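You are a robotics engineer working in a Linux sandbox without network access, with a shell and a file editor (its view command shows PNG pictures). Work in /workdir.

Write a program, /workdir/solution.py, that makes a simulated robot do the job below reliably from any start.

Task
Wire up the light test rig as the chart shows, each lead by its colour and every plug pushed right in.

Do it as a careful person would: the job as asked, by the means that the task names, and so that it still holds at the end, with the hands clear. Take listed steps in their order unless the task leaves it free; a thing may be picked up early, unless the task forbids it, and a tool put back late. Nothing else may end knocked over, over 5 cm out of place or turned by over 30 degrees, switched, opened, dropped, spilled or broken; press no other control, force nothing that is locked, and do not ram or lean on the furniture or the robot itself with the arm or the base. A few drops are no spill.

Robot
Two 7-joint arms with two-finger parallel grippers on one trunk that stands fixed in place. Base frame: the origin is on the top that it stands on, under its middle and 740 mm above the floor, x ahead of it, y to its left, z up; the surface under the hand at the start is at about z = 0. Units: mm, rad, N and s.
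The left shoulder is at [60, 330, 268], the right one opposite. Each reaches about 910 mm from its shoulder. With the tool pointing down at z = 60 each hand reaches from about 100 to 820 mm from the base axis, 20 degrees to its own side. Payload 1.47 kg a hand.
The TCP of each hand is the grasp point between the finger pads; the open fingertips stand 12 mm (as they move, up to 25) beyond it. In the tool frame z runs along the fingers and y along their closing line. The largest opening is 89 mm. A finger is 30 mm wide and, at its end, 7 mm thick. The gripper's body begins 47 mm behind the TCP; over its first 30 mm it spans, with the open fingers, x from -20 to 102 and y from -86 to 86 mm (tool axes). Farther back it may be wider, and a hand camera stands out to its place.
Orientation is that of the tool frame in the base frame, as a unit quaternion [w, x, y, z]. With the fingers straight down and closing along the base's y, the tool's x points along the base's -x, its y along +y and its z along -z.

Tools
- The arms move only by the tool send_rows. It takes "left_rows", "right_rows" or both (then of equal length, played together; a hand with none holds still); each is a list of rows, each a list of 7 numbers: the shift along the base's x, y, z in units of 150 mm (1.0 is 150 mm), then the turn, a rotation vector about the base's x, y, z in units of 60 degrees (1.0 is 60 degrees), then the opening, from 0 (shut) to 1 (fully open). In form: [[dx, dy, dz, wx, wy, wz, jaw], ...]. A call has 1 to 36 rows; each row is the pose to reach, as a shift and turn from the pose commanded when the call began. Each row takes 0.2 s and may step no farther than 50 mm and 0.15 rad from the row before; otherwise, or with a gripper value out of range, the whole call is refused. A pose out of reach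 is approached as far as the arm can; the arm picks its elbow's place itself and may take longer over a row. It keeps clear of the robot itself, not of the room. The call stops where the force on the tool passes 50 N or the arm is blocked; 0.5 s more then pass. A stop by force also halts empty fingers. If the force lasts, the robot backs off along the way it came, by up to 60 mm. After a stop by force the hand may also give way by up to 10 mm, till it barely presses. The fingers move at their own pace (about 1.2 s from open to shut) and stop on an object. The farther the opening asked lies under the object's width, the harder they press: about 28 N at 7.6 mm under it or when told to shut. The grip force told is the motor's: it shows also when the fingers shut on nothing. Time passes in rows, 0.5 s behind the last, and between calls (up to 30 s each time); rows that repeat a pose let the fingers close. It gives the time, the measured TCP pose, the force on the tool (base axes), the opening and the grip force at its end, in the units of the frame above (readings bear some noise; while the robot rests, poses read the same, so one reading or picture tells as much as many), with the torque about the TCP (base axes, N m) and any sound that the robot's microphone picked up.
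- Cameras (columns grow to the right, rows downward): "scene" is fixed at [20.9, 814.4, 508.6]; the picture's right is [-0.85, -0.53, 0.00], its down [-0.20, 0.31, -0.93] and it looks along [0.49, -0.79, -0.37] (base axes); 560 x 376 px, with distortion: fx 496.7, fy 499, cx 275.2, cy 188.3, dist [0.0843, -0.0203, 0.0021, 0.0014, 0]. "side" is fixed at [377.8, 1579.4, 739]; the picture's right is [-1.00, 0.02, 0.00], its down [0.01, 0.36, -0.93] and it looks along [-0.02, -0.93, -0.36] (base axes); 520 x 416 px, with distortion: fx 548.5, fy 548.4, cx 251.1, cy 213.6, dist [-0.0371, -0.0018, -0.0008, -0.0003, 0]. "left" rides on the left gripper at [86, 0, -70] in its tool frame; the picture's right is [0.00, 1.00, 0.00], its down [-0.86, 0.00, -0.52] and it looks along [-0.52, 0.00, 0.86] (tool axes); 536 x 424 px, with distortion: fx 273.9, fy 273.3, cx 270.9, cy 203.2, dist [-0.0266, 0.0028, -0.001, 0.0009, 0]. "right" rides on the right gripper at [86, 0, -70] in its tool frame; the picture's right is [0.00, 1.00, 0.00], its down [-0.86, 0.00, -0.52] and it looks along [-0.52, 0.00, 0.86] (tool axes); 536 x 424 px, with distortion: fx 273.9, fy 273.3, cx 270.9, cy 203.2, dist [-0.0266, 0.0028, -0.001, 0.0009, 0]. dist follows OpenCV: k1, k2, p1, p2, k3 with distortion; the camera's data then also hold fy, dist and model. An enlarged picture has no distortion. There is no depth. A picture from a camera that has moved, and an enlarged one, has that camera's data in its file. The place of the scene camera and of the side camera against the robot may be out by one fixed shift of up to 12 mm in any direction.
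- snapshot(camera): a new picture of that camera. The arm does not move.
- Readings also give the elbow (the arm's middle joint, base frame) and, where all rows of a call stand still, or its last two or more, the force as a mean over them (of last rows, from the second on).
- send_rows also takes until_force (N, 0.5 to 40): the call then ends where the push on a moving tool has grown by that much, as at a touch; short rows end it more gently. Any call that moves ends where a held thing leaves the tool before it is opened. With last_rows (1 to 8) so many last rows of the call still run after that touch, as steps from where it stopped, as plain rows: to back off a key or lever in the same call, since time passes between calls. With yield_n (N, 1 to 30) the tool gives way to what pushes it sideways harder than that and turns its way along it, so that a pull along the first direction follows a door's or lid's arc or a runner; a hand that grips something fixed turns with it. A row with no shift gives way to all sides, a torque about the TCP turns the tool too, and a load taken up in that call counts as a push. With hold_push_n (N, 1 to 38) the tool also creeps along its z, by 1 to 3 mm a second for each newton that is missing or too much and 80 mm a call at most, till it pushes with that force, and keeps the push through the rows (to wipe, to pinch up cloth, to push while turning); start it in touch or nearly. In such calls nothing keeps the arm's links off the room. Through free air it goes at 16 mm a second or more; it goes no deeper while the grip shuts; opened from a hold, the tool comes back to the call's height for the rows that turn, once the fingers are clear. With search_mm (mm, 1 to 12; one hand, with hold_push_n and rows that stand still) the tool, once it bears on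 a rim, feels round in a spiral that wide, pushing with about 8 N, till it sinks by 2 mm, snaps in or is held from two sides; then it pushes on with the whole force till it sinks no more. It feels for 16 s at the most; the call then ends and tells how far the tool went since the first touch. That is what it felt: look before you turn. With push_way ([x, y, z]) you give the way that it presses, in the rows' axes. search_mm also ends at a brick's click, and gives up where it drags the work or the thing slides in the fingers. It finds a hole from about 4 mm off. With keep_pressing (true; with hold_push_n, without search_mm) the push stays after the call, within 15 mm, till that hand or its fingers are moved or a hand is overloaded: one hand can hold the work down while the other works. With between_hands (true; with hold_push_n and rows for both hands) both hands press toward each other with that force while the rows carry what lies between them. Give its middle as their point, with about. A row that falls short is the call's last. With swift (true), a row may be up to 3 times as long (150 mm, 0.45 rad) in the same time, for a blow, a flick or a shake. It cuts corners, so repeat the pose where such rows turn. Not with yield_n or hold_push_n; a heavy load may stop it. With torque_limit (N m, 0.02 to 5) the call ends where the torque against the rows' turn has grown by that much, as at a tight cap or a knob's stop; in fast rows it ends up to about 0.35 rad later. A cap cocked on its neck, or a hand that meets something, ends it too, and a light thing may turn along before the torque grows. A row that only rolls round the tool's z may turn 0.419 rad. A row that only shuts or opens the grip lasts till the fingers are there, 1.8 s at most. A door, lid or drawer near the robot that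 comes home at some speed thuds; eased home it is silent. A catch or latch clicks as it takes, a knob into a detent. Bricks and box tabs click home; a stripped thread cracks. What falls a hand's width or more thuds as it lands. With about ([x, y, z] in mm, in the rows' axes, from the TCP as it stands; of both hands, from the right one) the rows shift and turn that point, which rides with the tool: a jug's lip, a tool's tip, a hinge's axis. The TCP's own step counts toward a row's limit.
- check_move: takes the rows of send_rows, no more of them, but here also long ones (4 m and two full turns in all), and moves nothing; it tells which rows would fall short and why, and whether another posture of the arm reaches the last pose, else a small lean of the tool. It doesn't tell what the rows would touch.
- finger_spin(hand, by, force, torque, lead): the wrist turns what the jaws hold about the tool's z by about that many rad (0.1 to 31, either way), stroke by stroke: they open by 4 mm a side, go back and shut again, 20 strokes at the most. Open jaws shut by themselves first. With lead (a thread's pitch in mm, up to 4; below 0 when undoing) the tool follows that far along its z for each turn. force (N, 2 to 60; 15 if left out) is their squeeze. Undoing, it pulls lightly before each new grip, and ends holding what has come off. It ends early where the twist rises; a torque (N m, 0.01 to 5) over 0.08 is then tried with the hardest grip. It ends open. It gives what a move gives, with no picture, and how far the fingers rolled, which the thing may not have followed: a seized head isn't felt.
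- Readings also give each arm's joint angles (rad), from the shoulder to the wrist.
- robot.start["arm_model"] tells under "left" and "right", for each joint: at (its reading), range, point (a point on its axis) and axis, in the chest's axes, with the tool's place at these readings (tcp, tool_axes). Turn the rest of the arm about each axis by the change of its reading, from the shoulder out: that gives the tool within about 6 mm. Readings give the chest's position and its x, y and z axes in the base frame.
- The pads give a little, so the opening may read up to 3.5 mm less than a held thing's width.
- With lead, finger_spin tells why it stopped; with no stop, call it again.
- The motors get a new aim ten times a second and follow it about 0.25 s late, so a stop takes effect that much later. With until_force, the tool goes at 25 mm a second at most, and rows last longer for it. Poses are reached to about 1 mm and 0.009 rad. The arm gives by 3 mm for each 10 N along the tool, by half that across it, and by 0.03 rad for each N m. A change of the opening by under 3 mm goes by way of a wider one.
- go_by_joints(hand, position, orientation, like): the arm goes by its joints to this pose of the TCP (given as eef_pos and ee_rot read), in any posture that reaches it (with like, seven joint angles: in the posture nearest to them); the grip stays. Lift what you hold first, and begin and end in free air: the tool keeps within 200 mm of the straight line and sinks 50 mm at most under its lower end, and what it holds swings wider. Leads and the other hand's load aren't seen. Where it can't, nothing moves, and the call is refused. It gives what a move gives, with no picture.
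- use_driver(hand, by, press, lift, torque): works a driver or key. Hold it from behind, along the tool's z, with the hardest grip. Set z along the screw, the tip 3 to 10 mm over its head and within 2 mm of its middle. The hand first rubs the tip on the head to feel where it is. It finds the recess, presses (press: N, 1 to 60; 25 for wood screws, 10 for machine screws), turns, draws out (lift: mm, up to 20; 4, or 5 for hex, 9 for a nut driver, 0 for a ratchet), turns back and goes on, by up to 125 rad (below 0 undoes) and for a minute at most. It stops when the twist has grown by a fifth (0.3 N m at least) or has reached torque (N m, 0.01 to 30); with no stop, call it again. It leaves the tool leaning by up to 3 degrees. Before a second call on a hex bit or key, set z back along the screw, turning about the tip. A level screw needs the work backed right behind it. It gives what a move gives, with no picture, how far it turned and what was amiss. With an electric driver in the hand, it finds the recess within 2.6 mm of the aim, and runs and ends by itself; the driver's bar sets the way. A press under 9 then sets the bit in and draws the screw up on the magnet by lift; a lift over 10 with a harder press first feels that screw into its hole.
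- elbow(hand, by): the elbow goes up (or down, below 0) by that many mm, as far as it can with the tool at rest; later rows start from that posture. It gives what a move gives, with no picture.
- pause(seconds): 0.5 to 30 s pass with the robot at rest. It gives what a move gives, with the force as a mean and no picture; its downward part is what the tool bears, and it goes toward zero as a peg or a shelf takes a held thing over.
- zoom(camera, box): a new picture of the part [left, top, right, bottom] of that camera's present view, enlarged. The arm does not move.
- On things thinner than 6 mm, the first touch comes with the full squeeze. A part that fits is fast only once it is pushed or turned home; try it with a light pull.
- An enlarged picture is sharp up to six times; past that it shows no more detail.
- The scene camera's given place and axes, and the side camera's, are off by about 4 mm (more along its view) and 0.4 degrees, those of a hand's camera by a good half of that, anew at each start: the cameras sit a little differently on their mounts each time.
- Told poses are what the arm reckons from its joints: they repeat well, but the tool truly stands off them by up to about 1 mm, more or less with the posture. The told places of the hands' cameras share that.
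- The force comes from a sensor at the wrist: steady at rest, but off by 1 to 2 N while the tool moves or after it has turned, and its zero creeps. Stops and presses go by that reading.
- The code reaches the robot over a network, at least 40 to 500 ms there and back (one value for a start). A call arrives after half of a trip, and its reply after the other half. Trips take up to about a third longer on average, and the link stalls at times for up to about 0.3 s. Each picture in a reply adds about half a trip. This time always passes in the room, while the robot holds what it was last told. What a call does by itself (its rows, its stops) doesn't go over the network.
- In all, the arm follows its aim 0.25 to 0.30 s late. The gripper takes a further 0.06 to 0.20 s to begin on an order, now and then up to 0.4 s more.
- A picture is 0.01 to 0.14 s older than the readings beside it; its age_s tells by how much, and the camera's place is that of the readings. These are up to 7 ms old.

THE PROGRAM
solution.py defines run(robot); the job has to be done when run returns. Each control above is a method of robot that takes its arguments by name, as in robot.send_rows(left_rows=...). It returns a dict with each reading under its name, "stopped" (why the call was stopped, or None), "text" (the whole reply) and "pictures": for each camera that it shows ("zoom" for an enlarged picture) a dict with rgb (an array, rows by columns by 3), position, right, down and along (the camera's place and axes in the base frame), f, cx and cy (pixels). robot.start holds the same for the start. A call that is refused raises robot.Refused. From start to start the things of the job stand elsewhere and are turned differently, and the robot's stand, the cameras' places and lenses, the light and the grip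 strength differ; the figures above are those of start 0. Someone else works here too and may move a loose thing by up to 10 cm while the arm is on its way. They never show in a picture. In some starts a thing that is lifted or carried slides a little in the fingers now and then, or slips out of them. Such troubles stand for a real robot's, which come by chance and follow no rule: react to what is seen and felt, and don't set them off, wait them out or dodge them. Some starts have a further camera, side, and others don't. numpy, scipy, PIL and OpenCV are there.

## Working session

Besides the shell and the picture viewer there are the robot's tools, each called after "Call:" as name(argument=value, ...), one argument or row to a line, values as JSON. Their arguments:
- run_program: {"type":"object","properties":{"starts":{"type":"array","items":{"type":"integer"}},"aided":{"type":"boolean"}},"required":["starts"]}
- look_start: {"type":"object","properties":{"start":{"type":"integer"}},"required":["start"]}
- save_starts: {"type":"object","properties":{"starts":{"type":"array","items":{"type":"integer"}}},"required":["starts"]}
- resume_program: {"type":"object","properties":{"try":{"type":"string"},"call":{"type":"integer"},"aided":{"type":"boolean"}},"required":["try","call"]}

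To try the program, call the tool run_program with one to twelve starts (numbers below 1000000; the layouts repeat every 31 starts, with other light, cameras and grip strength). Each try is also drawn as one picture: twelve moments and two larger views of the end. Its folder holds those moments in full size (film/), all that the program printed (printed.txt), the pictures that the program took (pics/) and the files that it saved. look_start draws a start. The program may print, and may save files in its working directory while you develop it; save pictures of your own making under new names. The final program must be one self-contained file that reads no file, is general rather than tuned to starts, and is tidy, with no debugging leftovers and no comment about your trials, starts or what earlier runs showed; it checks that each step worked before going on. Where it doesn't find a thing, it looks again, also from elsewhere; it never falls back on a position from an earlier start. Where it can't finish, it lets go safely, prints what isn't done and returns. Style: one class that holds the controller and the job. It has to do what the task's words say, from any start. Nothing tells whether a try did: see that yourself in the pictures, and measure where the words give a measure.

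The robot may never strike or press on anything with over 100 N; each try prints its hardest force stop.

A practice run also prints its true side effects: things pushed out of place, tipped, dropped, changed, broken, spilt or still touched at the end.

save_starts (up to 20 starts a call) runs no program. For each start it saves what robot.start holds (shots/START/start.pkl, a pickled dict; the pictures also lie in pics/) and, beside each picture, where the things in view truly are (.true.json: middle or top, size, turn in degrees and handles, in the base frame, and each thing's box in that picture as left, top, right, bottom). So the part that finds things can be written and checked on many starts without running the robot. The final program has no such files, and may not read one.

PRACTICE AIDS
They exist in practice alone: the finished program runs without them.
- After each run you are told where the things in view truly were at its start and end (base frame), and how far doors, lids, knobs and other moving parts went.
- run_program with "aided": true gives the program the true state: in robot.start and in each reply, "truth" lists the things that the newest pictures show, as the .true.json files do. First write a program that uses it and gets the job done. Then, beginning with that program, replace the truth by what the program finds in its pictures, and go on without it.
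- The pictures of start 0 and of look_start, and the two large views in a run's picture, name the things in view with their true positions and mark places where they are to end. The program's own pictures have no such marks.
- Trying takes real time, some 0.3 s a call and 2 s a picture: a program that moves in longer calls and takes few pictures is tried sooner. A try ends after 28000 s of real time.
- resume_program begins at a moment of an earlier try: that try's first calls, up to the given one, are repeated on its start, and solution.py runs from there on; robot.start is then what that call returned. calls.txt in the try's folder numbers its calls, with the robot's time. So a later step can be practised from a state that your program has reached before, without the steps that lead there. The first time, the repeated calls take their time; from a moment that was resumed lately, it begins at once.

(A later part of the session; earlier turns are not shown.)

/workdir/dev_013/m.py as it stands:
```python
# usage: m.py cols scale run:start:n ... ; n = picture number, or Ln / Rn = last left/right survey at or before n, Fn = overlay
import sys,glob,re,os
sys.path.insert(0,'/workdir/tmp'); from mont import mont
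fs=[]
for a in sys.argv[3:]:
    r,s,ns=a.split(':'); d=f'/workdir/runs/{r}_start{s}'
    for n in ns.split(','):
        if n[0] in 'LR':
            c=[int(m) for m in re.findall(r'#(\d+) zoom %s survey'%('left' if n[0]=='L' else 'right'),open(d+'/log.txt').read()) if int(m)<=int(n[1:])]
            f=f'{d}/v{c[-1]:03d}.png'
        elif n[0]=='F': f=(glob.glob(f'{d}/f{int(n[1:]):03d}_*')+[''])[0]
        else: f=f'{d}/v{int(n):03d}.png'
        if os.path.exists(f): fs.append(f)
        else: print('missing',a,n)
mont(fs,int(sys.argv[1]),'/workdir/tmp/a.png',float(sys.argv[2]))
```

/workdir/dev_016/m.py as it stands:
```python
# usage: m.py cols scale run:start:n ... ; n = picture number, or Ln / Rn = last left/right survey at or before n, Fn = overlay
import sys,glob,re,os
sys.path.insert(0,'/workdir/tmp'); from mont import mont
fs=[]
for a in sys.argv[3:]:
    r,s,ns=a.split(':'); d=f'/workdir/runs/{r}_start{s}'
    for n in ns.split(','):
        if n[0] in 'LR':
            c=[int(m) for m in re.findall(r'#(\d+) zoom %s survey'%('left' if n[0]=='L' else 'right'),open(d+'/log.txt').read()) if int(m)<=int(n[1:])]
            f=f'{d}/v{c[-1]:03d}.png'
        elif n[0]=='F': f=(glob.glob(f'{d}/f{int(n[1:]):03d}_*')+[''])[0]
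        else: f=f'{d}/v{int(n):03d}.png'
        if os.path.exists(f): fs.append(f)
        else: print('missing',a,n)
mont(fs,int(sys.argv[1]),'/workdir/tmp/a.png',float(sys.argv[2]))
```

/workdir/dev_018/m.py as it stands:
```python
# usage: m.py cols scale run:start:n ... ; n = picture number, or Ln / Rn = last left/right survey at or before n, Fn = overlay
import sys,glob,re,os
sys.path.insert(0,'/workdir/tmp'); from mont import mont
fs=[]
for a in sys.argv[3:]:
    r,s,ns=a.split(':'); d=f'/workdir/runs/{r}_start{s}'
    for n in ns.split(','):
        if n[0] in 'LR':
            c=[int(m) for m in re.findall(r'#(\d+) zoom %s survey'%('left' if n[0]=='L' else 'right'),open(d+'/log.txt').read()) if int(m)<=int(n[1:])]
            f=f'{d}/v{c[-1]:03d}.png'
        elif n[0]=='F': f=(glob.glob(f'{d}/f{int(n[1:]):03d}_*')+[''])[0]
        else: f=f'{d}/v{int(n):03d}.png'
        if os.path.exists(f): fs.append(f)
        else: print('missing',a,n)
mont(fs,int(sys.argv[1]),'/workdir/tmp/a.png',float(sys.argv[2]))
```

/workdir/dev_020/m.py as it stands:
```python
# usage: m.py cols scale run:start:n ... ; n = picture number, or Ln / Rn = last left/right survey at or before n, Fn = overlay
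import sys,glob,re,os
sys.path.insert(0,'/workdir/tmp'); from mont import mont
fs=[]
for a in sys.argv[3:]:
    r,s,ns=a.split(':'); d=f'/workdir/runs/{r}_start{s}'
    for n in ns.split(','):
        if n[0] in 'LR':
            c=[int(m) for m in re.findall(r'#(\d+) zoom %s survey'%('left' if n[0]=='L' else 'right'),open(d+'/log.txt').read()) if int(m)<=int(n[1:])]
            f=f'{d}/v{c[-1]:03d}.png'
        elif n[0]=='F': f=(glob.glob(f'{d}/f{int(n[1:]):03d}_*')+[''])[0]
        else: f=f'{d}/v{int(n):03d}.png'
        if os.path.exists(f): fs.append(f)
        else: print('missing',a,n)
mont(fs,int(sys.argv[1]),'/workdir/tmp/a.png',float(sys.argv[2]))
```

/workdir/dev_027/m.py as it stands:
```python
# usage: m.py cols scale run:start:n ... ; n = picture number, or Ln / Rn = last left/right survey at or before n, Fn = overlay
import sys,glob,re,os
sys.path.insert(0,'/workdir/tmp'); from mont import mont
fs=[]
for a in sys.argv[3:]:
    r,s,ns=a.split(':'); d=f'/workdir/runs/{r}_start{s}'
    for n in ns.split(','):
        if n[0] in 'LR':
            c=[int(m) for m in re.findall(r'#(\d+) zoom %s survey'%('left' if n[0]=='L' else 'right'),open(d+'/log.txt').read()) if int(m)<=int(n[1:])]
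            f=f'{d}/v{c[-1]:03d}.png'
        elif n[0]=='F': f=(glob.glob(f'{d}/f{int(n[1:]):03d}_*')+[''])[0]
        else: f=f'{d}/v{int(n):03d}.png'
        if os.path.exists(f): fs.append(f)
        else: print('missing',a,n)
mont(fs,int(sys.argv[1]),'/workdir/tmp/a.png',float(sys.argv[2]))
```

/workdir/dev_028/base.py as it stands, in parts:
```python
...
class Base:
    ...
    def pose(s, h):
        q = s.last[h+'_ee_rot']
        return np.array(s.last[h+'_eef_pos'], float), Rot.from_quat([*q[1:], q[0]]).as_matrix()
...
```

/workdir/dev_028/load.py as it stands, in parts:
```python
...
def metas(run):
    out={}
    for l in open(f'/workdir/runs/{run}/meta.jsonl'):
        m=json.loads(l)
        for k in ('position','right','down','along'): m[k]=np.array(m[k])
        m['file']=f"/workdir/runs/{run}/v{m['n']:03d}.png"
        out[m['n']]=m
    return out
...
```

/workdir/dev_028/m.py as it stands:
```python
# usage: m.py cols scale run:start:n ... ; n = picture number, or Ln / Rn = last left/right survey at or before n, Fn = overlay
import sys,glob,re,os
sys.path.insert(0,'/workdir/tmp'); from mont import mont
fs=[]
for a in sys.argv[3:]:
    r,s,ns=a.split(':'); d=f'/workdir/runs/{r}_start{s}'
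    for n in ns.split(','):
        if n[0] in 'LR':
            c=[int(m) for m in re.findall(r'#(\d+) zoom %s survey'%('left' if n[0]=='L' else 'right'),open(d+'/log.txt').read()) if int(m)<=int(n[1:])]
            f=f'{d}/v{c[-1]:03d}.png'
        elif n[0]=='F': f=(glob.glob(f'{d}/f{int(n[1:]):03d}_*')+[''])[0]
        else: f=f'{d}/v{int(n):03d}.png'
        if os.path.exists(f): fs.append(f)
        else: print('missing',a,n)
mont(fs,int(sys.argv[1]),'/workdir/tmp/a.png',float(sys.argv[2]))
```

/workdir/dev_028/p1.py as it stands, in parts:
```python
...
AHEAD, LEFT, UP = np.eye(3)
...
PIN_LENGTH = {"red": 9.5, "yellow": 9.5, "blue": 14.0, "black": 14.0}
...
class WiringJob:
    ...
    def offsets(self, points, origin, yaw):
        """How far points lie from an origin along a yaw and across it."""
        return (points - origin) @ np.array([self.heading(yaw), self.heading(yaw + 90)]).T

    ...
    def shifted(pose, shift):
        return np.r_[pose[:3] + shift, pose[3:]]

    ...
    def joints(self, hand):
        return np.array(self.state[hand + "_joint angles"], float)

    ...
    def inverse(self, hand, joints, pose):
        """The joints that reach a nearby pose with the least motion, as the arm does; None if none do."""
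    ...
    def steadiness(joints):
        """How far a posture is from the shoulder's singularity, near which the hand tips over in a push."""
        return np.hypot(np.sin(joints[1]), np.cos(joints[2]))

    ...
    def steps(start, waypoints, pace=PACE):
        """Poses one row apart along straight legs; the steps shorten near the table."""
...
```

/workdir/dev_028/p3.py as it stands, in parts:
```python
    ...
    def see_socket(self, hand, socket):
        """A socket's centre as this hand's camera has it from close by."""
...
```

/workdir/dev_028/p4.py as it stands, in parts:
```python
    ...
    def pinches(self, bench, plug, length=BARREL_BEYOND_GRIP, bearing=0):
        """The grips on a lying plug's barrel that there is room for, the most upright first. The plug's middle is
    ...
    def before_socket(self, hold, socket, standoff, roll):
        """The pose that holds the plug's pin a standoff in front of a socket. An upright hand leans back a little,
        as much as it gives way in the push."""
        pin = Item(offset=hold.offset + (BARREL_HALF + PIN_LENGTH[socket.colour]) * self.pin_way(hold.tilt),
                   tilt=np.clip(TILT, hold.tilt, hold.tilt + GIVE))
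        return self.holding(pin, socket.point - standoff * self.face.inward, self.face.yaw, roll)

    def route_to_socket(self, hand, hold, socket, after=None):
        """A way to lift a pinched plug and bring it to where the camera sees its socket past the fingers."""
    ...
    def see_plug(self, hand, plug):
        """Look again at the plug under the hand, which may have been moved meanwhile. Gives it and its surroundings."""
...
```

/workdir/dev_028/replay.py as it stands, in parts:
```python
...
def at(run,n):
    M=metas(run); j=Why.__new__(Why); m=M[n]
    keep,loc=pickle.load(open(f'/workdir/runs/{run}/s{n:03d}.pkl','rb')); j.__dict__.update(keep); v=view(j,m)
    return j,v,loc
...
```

```bash
cd /workdir && cat > tmp/over.py <<'EOF'
exec(open('dev/replay.py').read())
import re,glob,pickle as pk
from multiprocessing import Pool
def one(d):
    run=d.split('/')[-1]; out=[]
    try: M=metas(run)
    except Exception: return out
    for n,m in M.items():
        if not m['who'].startswith('see_plug'): continue
        try:
            j,v,loc=at(run,n); j.look=lambda *a:v
            plug,patch=j.see_plug(loc['hand'],loc['plug'])
        except Exception as e: continue
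        c={name:int(np.all(abs(j.offsets(p,plug.point,plug.yaw))<(10,6),axis=1).sum()) for name,p in patch.covered.items()}
        own=c.pop(plug.colour)
        out.append((max(c.values()),own,run,n,plug.colour,max(c,key=c.get),len(list(j.pinches(patch,plug)))))
    return out
with Pool(3) as p: R=sum(p.map(one,sorted(glob.glob('/workdir/runs/02[1378]_start*'))),[])
pk.dump(R,open('tmp/over.pkl','wb'))
print(len(R), np.bincount([r[0] for r in R]))
for r in sorted(R,reverse=True)[:30]: print(r)
print('low own'); 
for r in sorted(R,key=lambda r:r[1])[:15]: print(r)
EOF
time python3 tmp/over.py
```

```text
548 [538   1   0   4   1   1   1   2]
(7, 53, '028_start195', 133, 'yellow', 'blue', 0)
(7, 53, '028_start166', 284, 'blue', 'black', 7)
(6, 54, '028_start195', 126, 'yellow', 'blue', 0)
(5, 57, '028_start164', 361, 'yellow', 'black', 0)
(4, 56, '021_start76', 164, 'blue', 'black', 7)
(3, 58, '021_start73', 134, 'blue', 'black', 5)
(3, 57, '027_start138', 155, 'blue', 'black', 7)
(3, 56, '028_start164', 354, 'yellow', 'black', 0)
(3, 56, '028_start164', 347, 'yellow', 'black', 0)
(1, 60, '027_start193', 253, 'yellow', 'black', 7)
(0, 65, '027_start126', 130, 'red', 'yellow', 7)
(0, 64, '028_start168', 93, 'yellow', 'red', 7)
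(0, 64, '021_start76', 201, 'black', 'red', 7)
(0, 63, '028_start164', 508, 'yellow', 'red', 0)
(0, 63, '027_start193', 275, 'black', 'red', 7)
(0, 63, '027_start160', 77, 'blue', 'red', 7)
(0, 63, '023_start67', 125, 'yellow', 'red', 7)
(0, 63, '021_start31', 382, 'blue', 'red', 7)
(0, 62, '028_start187', 75, 'yellow', 'red', 7)
(0, 62, '028_start159', 70, 'blue', 'red', 4)
(0, 62, '028_start125', 36, 'blue', 'red', 6)
(0, 62, '027_start200', 121, 'blue', 'red', 2)
(0, 62, '027_start160', 40, 'red', 'yellow', 6)
(0, 62, '023_start67', 159, 'black', 'red', 7)
(0, 62, '023_start67', 67, 'blue', 'red', 2)
(0, 62, '023_start46', 137, 'blue', 'red', 7)
(0, 61, '028_start195', 179, 'yellow', 'red', 7)
(0, 61, '028_start195', 90, 'blue', 'red', 7)
(0, 61, '028_start195', 71, 'blue', 'red', 7)
(0, 61, '028_start187', 167, 'red', 'yellow', 7)
low own
(0, 44, '027_start125', 572, 'black', 'red', 7)
(0, 45, '027_start125', 338, 'black', 'red', 0)
(0, 46, '027_start125', 329, 'black', 'red', 0)
(0, 46, '027_start125', 345, 'black', 'red', 0)
(0, 47, '027_start125', 364, 'black', 'red', 0)
(0, 50, '027_start125', 374, 'black', 'red', 0)
(0, 52, '023_start63', 169, 'black', 'red', 7)
(7, 53, '028_start166', 284, 'blue', 'black', 7)
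(7, 53, '028_start195', 133, 'yellow', 'blue', 0)
(0, 54, '023_start69', 161, 'black', 'red', 0)
(0, 54, '027_start193', 169, 'black', 'red', 0)
(6, 54, '028_start195', 126, 'yellow', 'blue', 0)
(0, 56, '021_start31', 149, 'blue', 'red', 7)
(0, 56, '021_start31', 340, 'blue', 'red', 7)
(0, 56, '021_start73', 156, 'blue', 'red', 7)
real	1m28.170s
user	2m34.595s
sys	0m12.062s
```

```bash
cd /workdir && python3 dev/m.py 4 0.48 028:195:133 028:164:361,354 021:76:164 021:73:134 027:138:155 027:193:253 028:166:284; for a in '021_start76 164' '021_start73 134' '027_start138 155' '027_start193 253'; do set -- $a; grep -A14 "^#$2 " runs/$1/log.txt | grep -E 'F\[|pushed|SETB' | sed -E 's/ t=[^ ]+ \([0-9]+\)//; s/ q.*//' | cut -c1-120; echo; done
```

```text
#165 left lower_onto<pinch_plug n=3 [267.5 2.6 25.8 87.1 6.2 0.3] F[-0.7 0.3 0.5] w25.3
#166 left lower_onto<pinch_plug n=5 [267.4 5.0 7.6 87.1 6.1 0.2] F[-0.3 0.10 -0.10] w25.3
#167 left set_opening<shut<pinch_plug n=1 [267.5 4.9 7.7 87.0 6.1 0.2] F[0.10 0.3 0.4] w13.4
#168 left  n=14 [404.6 -35.0 74.4 0.2 6.0 -0.4] F[0.5 -0.10 -0.6] w14.1
#170 left lay_down n=10 [236.6 -45.2 58.7 0.10 6.2 -0.2] F[1.0 0.4 -0.7] w13.4
#171 left lower_onto<lay_down n=2 [234.8 -45.3 28.8 0.11 6.1 -0.01] F[0.8 -0.3 -0.5] w13.4
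#172 left lower_onto<lay_down n=5 [236.4 -45.4 11.3 0.2 6.1 -0.01] F[0.10 0.10 -0.3] w13.4
#173 left set_opening n=1 [236.3 -45.3 11.2 0.2 6.1 -0.01] F[0.10 0.10 -0.10] w25.6
#174 left park<let_go n=15 [186.6 8.4 548.6 0.11 0.11 -0.3] F[0.3 -0.10 -0.7] w25.6

#135 right lower_onto<pinch_plug n=3 [371.7 -187.1 25.8 86.1 6.0 0.04] F[0.20 0.10 0.20] w24.4
#136 right lower_onto<pinch_plug n=5 [372.2 -185.6 7.7 86.1 6.0 0.04] F[0.00 0.3 0.10] w24.4
#137 right set_opening<shut<pinch_plug n=1 [371.7 -185.7 7.3 86.1 6.0 0.04] F[-0.10 0.10 -0.10] w14.0
#138 right  n=11 [276.7 -135.0 359.7 86.2 6.2 0.04] F[0.10 0.00 -0.4] w14.0
#139 right  n=23 [277.3 -135.0 369.7 86.1 6.0 0.04] F[0.10 0.20 -0.10] w14.0
#140 right  n=11 [405.0 -292.9 74.5 -0.2 6.1 0.13] F[0.00 0.4 -0.4] w14.0

#156 left lower_onto<pinch_plug n=3 [221.9 -63.4 25.7 154.4 6.2 -0.2] F[-0.7 -0.3 -0.9] w24.4
#157 left lower_onto<pinch_plug n=5 [220.0 -62.1 7.2 154.4 6.2 -0.2] F[0.10 -0.10 -0.10] w24.4
#158 left set_opening<shut<pinch_plug n=1 [220.3 -62.5 7.3 154.4 6.0 -0.16] F[0.20 -0.3 0.00] w14.0
#159 left  n=23 [406.3 -31.8 74.6 0.12 6.0 0.11] F[1.3 0.6 1.1] w14.0
#161 left lay_down n=11 [206.7 -119.3 58.3 0.13 6.0 0.2] F[1.8 0.8 1.0] w14.0
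#162 left lower_onto<lay_down n=2 [205.3 -119.5 29.5 -0.2 6.1 -0.10] F[1.9 0.5 1.2] w14.0
#163 left lower_onto<lay_down n=5 [207.3 -119.0 10.8 -0.2 6.1 -0.10] F[0.10 0.20 -0.3] w14.0
#164 left set_opening n=1 [207.3 -119.1 11.0 -0.2 6.1 -0.10] F[0.10 -0.10 0.00] w24.4
#165 left park<let_go n=15 [148.4 -3.6 548.5 -0.3 0.11 -0.11] F[-0.10 -0.10 -0.6] w24.4

#254 right lower_onto<pinch_plug n=3 [342.2 -65.6 25.5 -47.0 5.9 -0.17] F[0.00 -0.8 0.3] w25.2
#255 right lower_onto<pinch_plug n=5 [343.6 -67.6 7.5 -47.0 5.9 -0.17] F[0.3 0.10 0.5] w25.2
#256 right set_opening<shut<pinch_plug n=1 [343.6 -67.5 7.5 -47.0 5.9 -0.17] F[0.4 0.00 0.20] w14.1
#257 right  n=9 [411.4 -107.0 74.6 0.11 6.2 -0.12] F[0.3 0.7 0.00] w14.1
#259 right  n=4 [412.8 -106.7 71.6 0.2 15.5 0.08] F[0.20 0.8 0.00] w14.1
```

View /workdir/tmp/a.png

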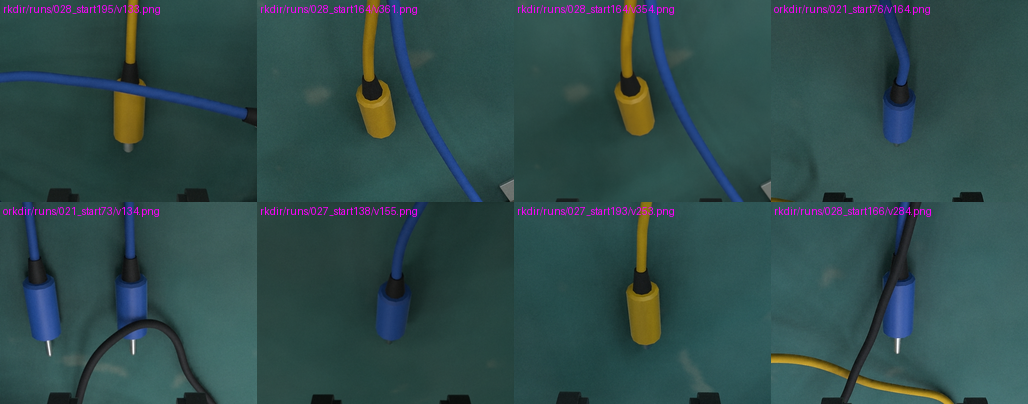

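```bash
cd /workdir && cat > tmp/push.py <<'EOF'
exec(open('dev/replay.py').read())
import re,glob
R=[]
for d in sorted(glob.glob('/workdir/runs/02[1378]_start*')):
    run=d.split('/')[-1]; M=metas(run); L=open(d+'/log.txt').read()
    for m in re.finditer(r'#(\d+) zoom (\w+) see_socket[^\n]*\n   \* socket (\d+)[^\n]*\n(?:#[^\n]*\n){1,4}?#\d+[^\n]*settle<insert n=\d+ \[([^\]]*)\][^\n]*\n#\d+[^\n]* insert n=8 [^\n]*q\[([^\]]*)\][^\n]*\n   \* pushed (\w+) [-\d.]+ \[([^\]]*)\]',L):
        n,hand=int(m.group(1)),m.group(2)
        j,v,loc=at(run,n); q=j.joints(hand); near=np.array(m.group(4).split(),float)
        for p in j.steps(j.pose(hand),[near],12):
            q=j.inverse(hand,q,p)
            if q is None: break
        if q is None: continue
        q2=j.inverse(hand,q,j.shifted(near,16*AHEAD))
        after=np.array(m.group(5).split(),float); ch=np.array(m.group(7).split(),float)
        R.append((ch[4],run,n,hand,int(m.group(3)),q.round(2),round(j.steadiness(q),2),round(j.steadiness(q2),2) if q2 is not None else None,(after-q).round(1),ch))
R.sort(key=lambda r:-np.abs(r[8]).max())
np.set_printoptions(suppress=True,linewidth=200)
print(len(R), j.arms['right'].limits)
for r in R[:14]: print(*r[1:])
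print()
for r in sorted(R,key=lambda r:r[6])[:22]: print(*r[1:])
EOF
python3 tmp/push.py
```

```text
398 [[-3.05 -2.02 -3.05 -0.05 -3.05 -1.66 -3.05]
 [ 3.05  2.06  3.05  3.16  3.05  3.11  3.05]]
023_start63 238 right 10 [-1.14 -0.25  1.19  2.75  0.58  0.41  2.67] 0.44 0.33 [-0.8  0.1  0.6 -0.2 -0.4  0.2  0.2] [23.6  -0.15 -0.8   0.05 -8.8  -0.6 ]
023_start63 284 right 10 [-1.15 -0.22  1.18  2.74  0.5   0.42  2.72] 0.44 0.33 [-0.8  0.   0.7 -0.2 -0.2  0.2  0.2] [21.7   0.18 -1.    0.16 -9.3  -0.11]
028_start166 182 right 9 [-1.14 -0.2   1.19  2.73  0.44  0.43  2.8 ] 0.42 0.3 [-0.8  0.   0.7 -0.2 -0.1  0.2  0.1] [21.5   0.6   1.2   0.04 -7.4   0.  ]
023_start63 38 left 9 [ 0.99  1.04  0.18  0.96 -0.28  1.11 -1.94] 1.31 1.32 [ 0.   0.3  0.  -0.6 -0.   0.3 -0.1] [18.8  -0.05  1.   -0.6  -2.    2.9 ]
023_start35 74 left 9 [ 0.96  1.08  0.26  0.89 -0.35  1.16 -1.93] 1.31 1.33 [ 0.   0.2 -0.1 -0.5  0.   0.2 -0.1] [16.7   0.6   0.9   0.01 -2.3   1.7 ]
027_start217 131 left 9 [ 0.99  1.04  0.18  0.96 -0.28  1.11 -1.94] 1.31 1.32 [ 0.   0.3  0.  -0.5 -0.   0.3 -0.1] [17.9  -0.02  1.3  -0.2  -1.6   2.8 ]
023_start69 38 left 9 [ 0.97  1.05  0.21  0.94 -0.31  1.12 -1.94] 1.31 1.32 [ 0.   0.2 -0.  -0.4  0.   0.3 -0.1] [16.5   1.1   1.7   0.16 -2.4   1.8 ]
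023_start72 74 left 9 [ 1.02  1.06  0.11  0.92 -0.21  1.13 -1.98] 1.32 1.34 [-0.   0.2 -0.  -0.4  0.   0.3 -0. ] [16.8  0.7  1.1  0.3 -2.8  1.5]
027_start126 44 left 9 [ 1.    1.07  0.16  0.96 -0.17  0.89 -1.99] 1.32 1.34 [ 0.   0.2  0.  -0.4 -0.   0.2 -0.1] [18.4   0.4   1.1  -0.01 -2.6   1.9 ]
028_start159 78 left 9 [ 0.96  1.07  0.26  0.92 -0.35  1.14 -1.92] 1.31 1.32 [ 0.   0.2 -0.1 -0.4  0.1  0.3 -0.1] [16.6  0.5  1.1 -0.5 -0.9  2.9]
028_start162 44 left 9 [ 0.97  1.05  0.2   0.93 -0.3   1.13 -1.94] 1.31 1.33 [ 0.   0.2 -0.  -0.4  0.   0.3 -0.1] [16.4 -1.5  1.1  0.3 -3.4  0.8]
021_start74 212 right 10 [ 1.2  -0.34 -1.36  2.71 -0.7   0.5  -2.7 ] 0.39 0.3 [ 0.3  0.  -0.2 -0.1  0.1  0.1 -0.1] [19.4   0.07 -0.06 -0.4  -3.6  -0.3 ]
023_start31 38 left 1 [ 1.01 -0.17 -1.01  2.73 -0.36  0.42 -2.82] 0.55 0.49 [ 0.1  0.1 -0.1 -0.   0.3  0.1 -0.2] [14.9   0.5   0.5   0.08 -2.2  -0.6 ]
027_start125 42 left 9 [ 0.98  1.05  0.19  0.94 -0.29  1.13 -1.95] 1.31 1.33 [ 0.   0.1  0.  -0.3 -0.   0.2 -0.1] [17.2 -0.6  0.6 -0.1 -2.9  0.4]

021_start63 142 left 1 [-1.21 -0.3   1.38  2.71  0.66  0.47  2.73] 0.35 0.27 [-0.2  0.   0.1 -0.1 -0.1  0.   0.1] [13.3   0.6   0.7   0.02 -2.9  -0.3 ]
028_start187 243 right 10 [-1.25 -0.22  1.28  2.71  0.53  0.44  2.7 ] 0.36 0.22 [-0.2  0.   0.2 -0.1 -0.2 -0.   0.1] [16.2  -0.4   0.04 -0.2  -1.6  -0.6 ]
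023_start63 136 left 1 [-1.25 -0.33  1.42  2.69  0.67  0.5   2.72] 0.36 0.29 [-0.1  0.   0.1 -0.1 -0.1  0.   0.1] [13.9  -0.3   0.7   0.05 -1.5   0.01]
021_start38 162 left 1 [ 1.25 -0.26 -1.29  2.71 -0.58  0.46 -2.66] 0.38 0.26 [ 0.2  0.1 -0.1 -0.1  0.1  0.  -0. ] [14.1  -0.07 -0.13 -0.3  -1.5   0.8 ]
023_start72 154 right 10 [ 1.17 -0.3  -1.33  2.71 -0.63  0.47 -2.75] 0.38 0.27 [ 0.2  0.1 -0.2 -0.1  0.1  0.  -0.2] [18.1 -0.3  0.6 -0.1 -2.6 -0. ]
021_start74 212 right 10 [ 1.2  -0.34 -1.36  2.71 -0.7   0.5  -2.7 ] 0.39 0.3 [ 0.3  0.  -0.2 -0.1  0.1  0.1 -0.1] [19.4   0.07 -0.06 -0.4  -3.6  -0.3 ]
021_start73 142 right 9 [-1.24 -0.3   1.31  2.72  0.66  0.48  2.64] 0.39 0.29 [-0.2  0.1  0.2 -0.1 -0.2  0.   0.1] [17.8  -0.2  -0.3   0.11 -1.4   0.1 ]
021_start76 38 left 1 [ 1.16 -0.4  -1.5   2.66 -0.77  0.54 -2.82] 0.4 0.37 [ 0.1 -0.  -0.1 -0.1  0.1  0.1  0. ] [14.5  0.3  0.9  0.4 -2.8  0.3]
028_start166 182 right 9 [-1.14 -0.2   1.19  2.73  0.44  0.43  2.8 ] 0.42 0.3 [-0.8  0.   0.7 -0.2 -0.1  0.2  0.1] [21.5   0.6   1.2   0.04 -7.4   0.  ]
023_start71 36 left 1 [ 1.25 -0.42 -1.45  2.68 -0.82  0.55 -2.64] 0.42 0.38 [ 0.2  0.  -0.1 -0.1  0.   0.  -0.1] [14.1  -0.    0.5  -0.05 -1.8  -0.12]
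023_start63 238 right 10 [-1.14 -0.25  1.19  2.75  0.58  0.41  2.67] 0.44 0.33 [-0.8  0.1  0.6 -0.2 -0.4  0.2  0.2] [23.6  -0.15 -0.8   0.05 -8.8  -0.6 ]
023_start63 284 right 10 [-1.15 -0.22  1.18  2.74  0.5   0.42  2.72] 0.44 0.33 [-0.8  0.   0.7 -0.2 -0.2  0.2  0.2] [21.7   0.18 -1.    0.16 -9.3  -0.11]
028_start125 138 left 1 [ 1.13 -0.18 -1.14  2.72 -0.42  0.42 -2.77] 0.45 0.35 [ 0.2  0.1 -0.2 -0.1  0.3  0.1 -0.2] [13.6  -0.6   0.4  -0.04 -3.4  -1.1 ]
021_start63 122 left 1 [ 1.13 -0.19 -1.14  2.72 -0.43  0.42 -2.76] 0.46 0.35 [ 0.1  0.1 -0.1 -0.   0.2 -0.  -0.1] [14.1   0.05  0.4   0.04 -1.3  -0.  ]
023_start69 113 left 1 [ 1.08 -0.15 -1.08  2.72 -0.34  0.41 -2.84] 0.49 0.41 [ 0.1  0.1 -0.1 -0.   0.1 -0.  -0.2] [11.7  -0.5   1.   -0.04 -1.2  -1.  ]
028_start162 118 left 1 [ 1.08 -0.16 -1.08  2.72 -0.37  0.42 -2.81] 0.49 0.41 [ 0.1  0.1 -0.1 -0.   0.2  0.1 -0.1] [12.4   0.3   0.4   0.11 -2.    0.2 ]
027_start126 119 left 1 [ 1.22 -0.11 -1.06  2.7  -0.29  0.41 -2.73] 0.5 0.44 [ 0.1  0.1 -0.  -0.1  0.3  0.1 -0.3] [12.9  -0.5   0.8   0.04 -3.1  -0.5 ]
021_start75 75 right 6 [ 1.66 -0.04 -1.04  2.65 -0.22  0.43 -2.33] 0.51 0.49 [-0.1  0.   0.  -0.   0.1  0.1 -0.2] [12.7  -0.14  0.12  0.5  -1.4  -0.8 ]
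023_start99 186 right 10 [ 1.13 -0.54 -1.57  2.61 -0.92  0.63 -2.83] 0.51 0.51 [ 0.2  0.  -0.1 -0.1  0.   0.1  0. ] [18.6   0.4  -0.08 -0.5  -2.8  -0.7 ]
028_start125 191 right 10 [-1.03 -0.16  1.04  2.74  0.36  0.4   2.82] 0.53 0.46 [-0.2  0.1  0.1 -0.  -0.3 -0.   0.2] [17.3 -0.3 -0.1 -0.5 -2.2 -0.6]
021_start70 105 right 6 [ 1.63 -0.02 -1.01  2.64 -0.18  0.43 -2.35] 0.53 0.53 [-0.   0.1  0.1 -0.   0.2  0.1 -0.2] [12.3   0.18  0.8   0.5  -2.7   0.1 ]
028_start168 82 right 6 [ 1.64 -0.03 -1.02  2.64 -0.21  0.44 -2.34] 0.53 0.51 [-0.   0.   0.  -0.   0.2  0.1 -0.2] [12.   -0.5   0.8   0.2  -2.8   0.12]
```

```bash
cd /workdir && cat > tmp/push2.py <<'EOF'
exec(open('dev/replay.py').read())
import re,glob
R=[]
for d in sorted(glob.glob('/workdir/runs/02[1378]_start*')):
    run=d.split('/')[-1]; M=metas(run)
    for n,m in M.items():
        if not m['who'].startswith('see_socket'): continue
        if M.get(n-1) is None or not M[n-1]['who'].startswith('see_hold'): continue
        j,v,loc=at(run,n); hand,socket=loc['hand'],loc['socket']; hold=pickle.load(open(f'{d}/s{n-1:03d}.pkl','rb'))[1]['hold']
        home=j.before_socket(hold,socket,-PIN_LENGTH[socket.colour],j.pose(hand)[5])
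        q=j.inverse(hand,j.joints(hand),home)
        s=-1 if q is None else j.steadiness(q)
        if s<0.43:
            p=j.route_to_socket(hand,hold,socket)
            print(run,n,hand,socket.number,round(s,2),j.pose(hand).round(),p and p.end.round())
        R.append(s)
print(len(R))
EOF
python3 tmp/push2.py
```

```text
021_start38 162 left 1 0.27 [410. 356.  75.   0.   6.  -0.] [410. 262.  75.  -0.   6.   6.]
021_start63 122 left 1 0.36 [409. 356.  75.   0.   6.   0.] [409. 355.  74.   0.   6.   6.]
021_start63 142 left 1 0.28 [409. 264.  73.   0.   6.  -0.] [409. 263.  73.   0.   6. -12.]
021_start73 142 right 9 0.28 [ 405. -293.   75.   -0.    6.    0.] [ 405. -293.   74.    0.    6.  -12.]
021_start74 212 right 10 0.3 [ 406. -397.   74.    0.    6.   -0.] None
021_start76 38 left 1 0.36 [409. 360.  74.  -0.   6.  -0.] [409. 360.  75.   0.   6.  -6.]
023_start63 136 left 1 0.3 [409. 263.  74.   0.   6.   0.] [409. 262.  73.  -0.   6. -12.]
023_start63 238 right 10 0.27 [ 404. -304.   73.   -0.    6.   -0.] [ 404. -303.   73.   -0.    6.    6.]
023_start63 284 right 10 0.3 [ 404. -303.   73.    0.    6.   -0.] [ 404. -303.   73.   -0.    6.    6.]
023_start71 36 left 1 0.37 [410. 313.  74.  -0.   6.   0.] [409. 406.  74.  -0.   6.   0.]
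023_start72 154 right 10 0.27 [ 406. -399.   74.   -0.    6.    0.] None
028_start125 138 left 1 0.35 [410. 360.  74.   0.   6.   0.] [410. 360.  74.   0.   6.   6.]
028_start166 182 right 9 0.31 [ 406. -293.   73.   -0.    6.    0.] [ 406. -293.   73.   -0.    6.    6.]
028_start187 243 right 10 0.23 [ 406. -303.   73.    0.    6.    0.] [ 407. -303.   73.    0.    6.    6.]
403
```

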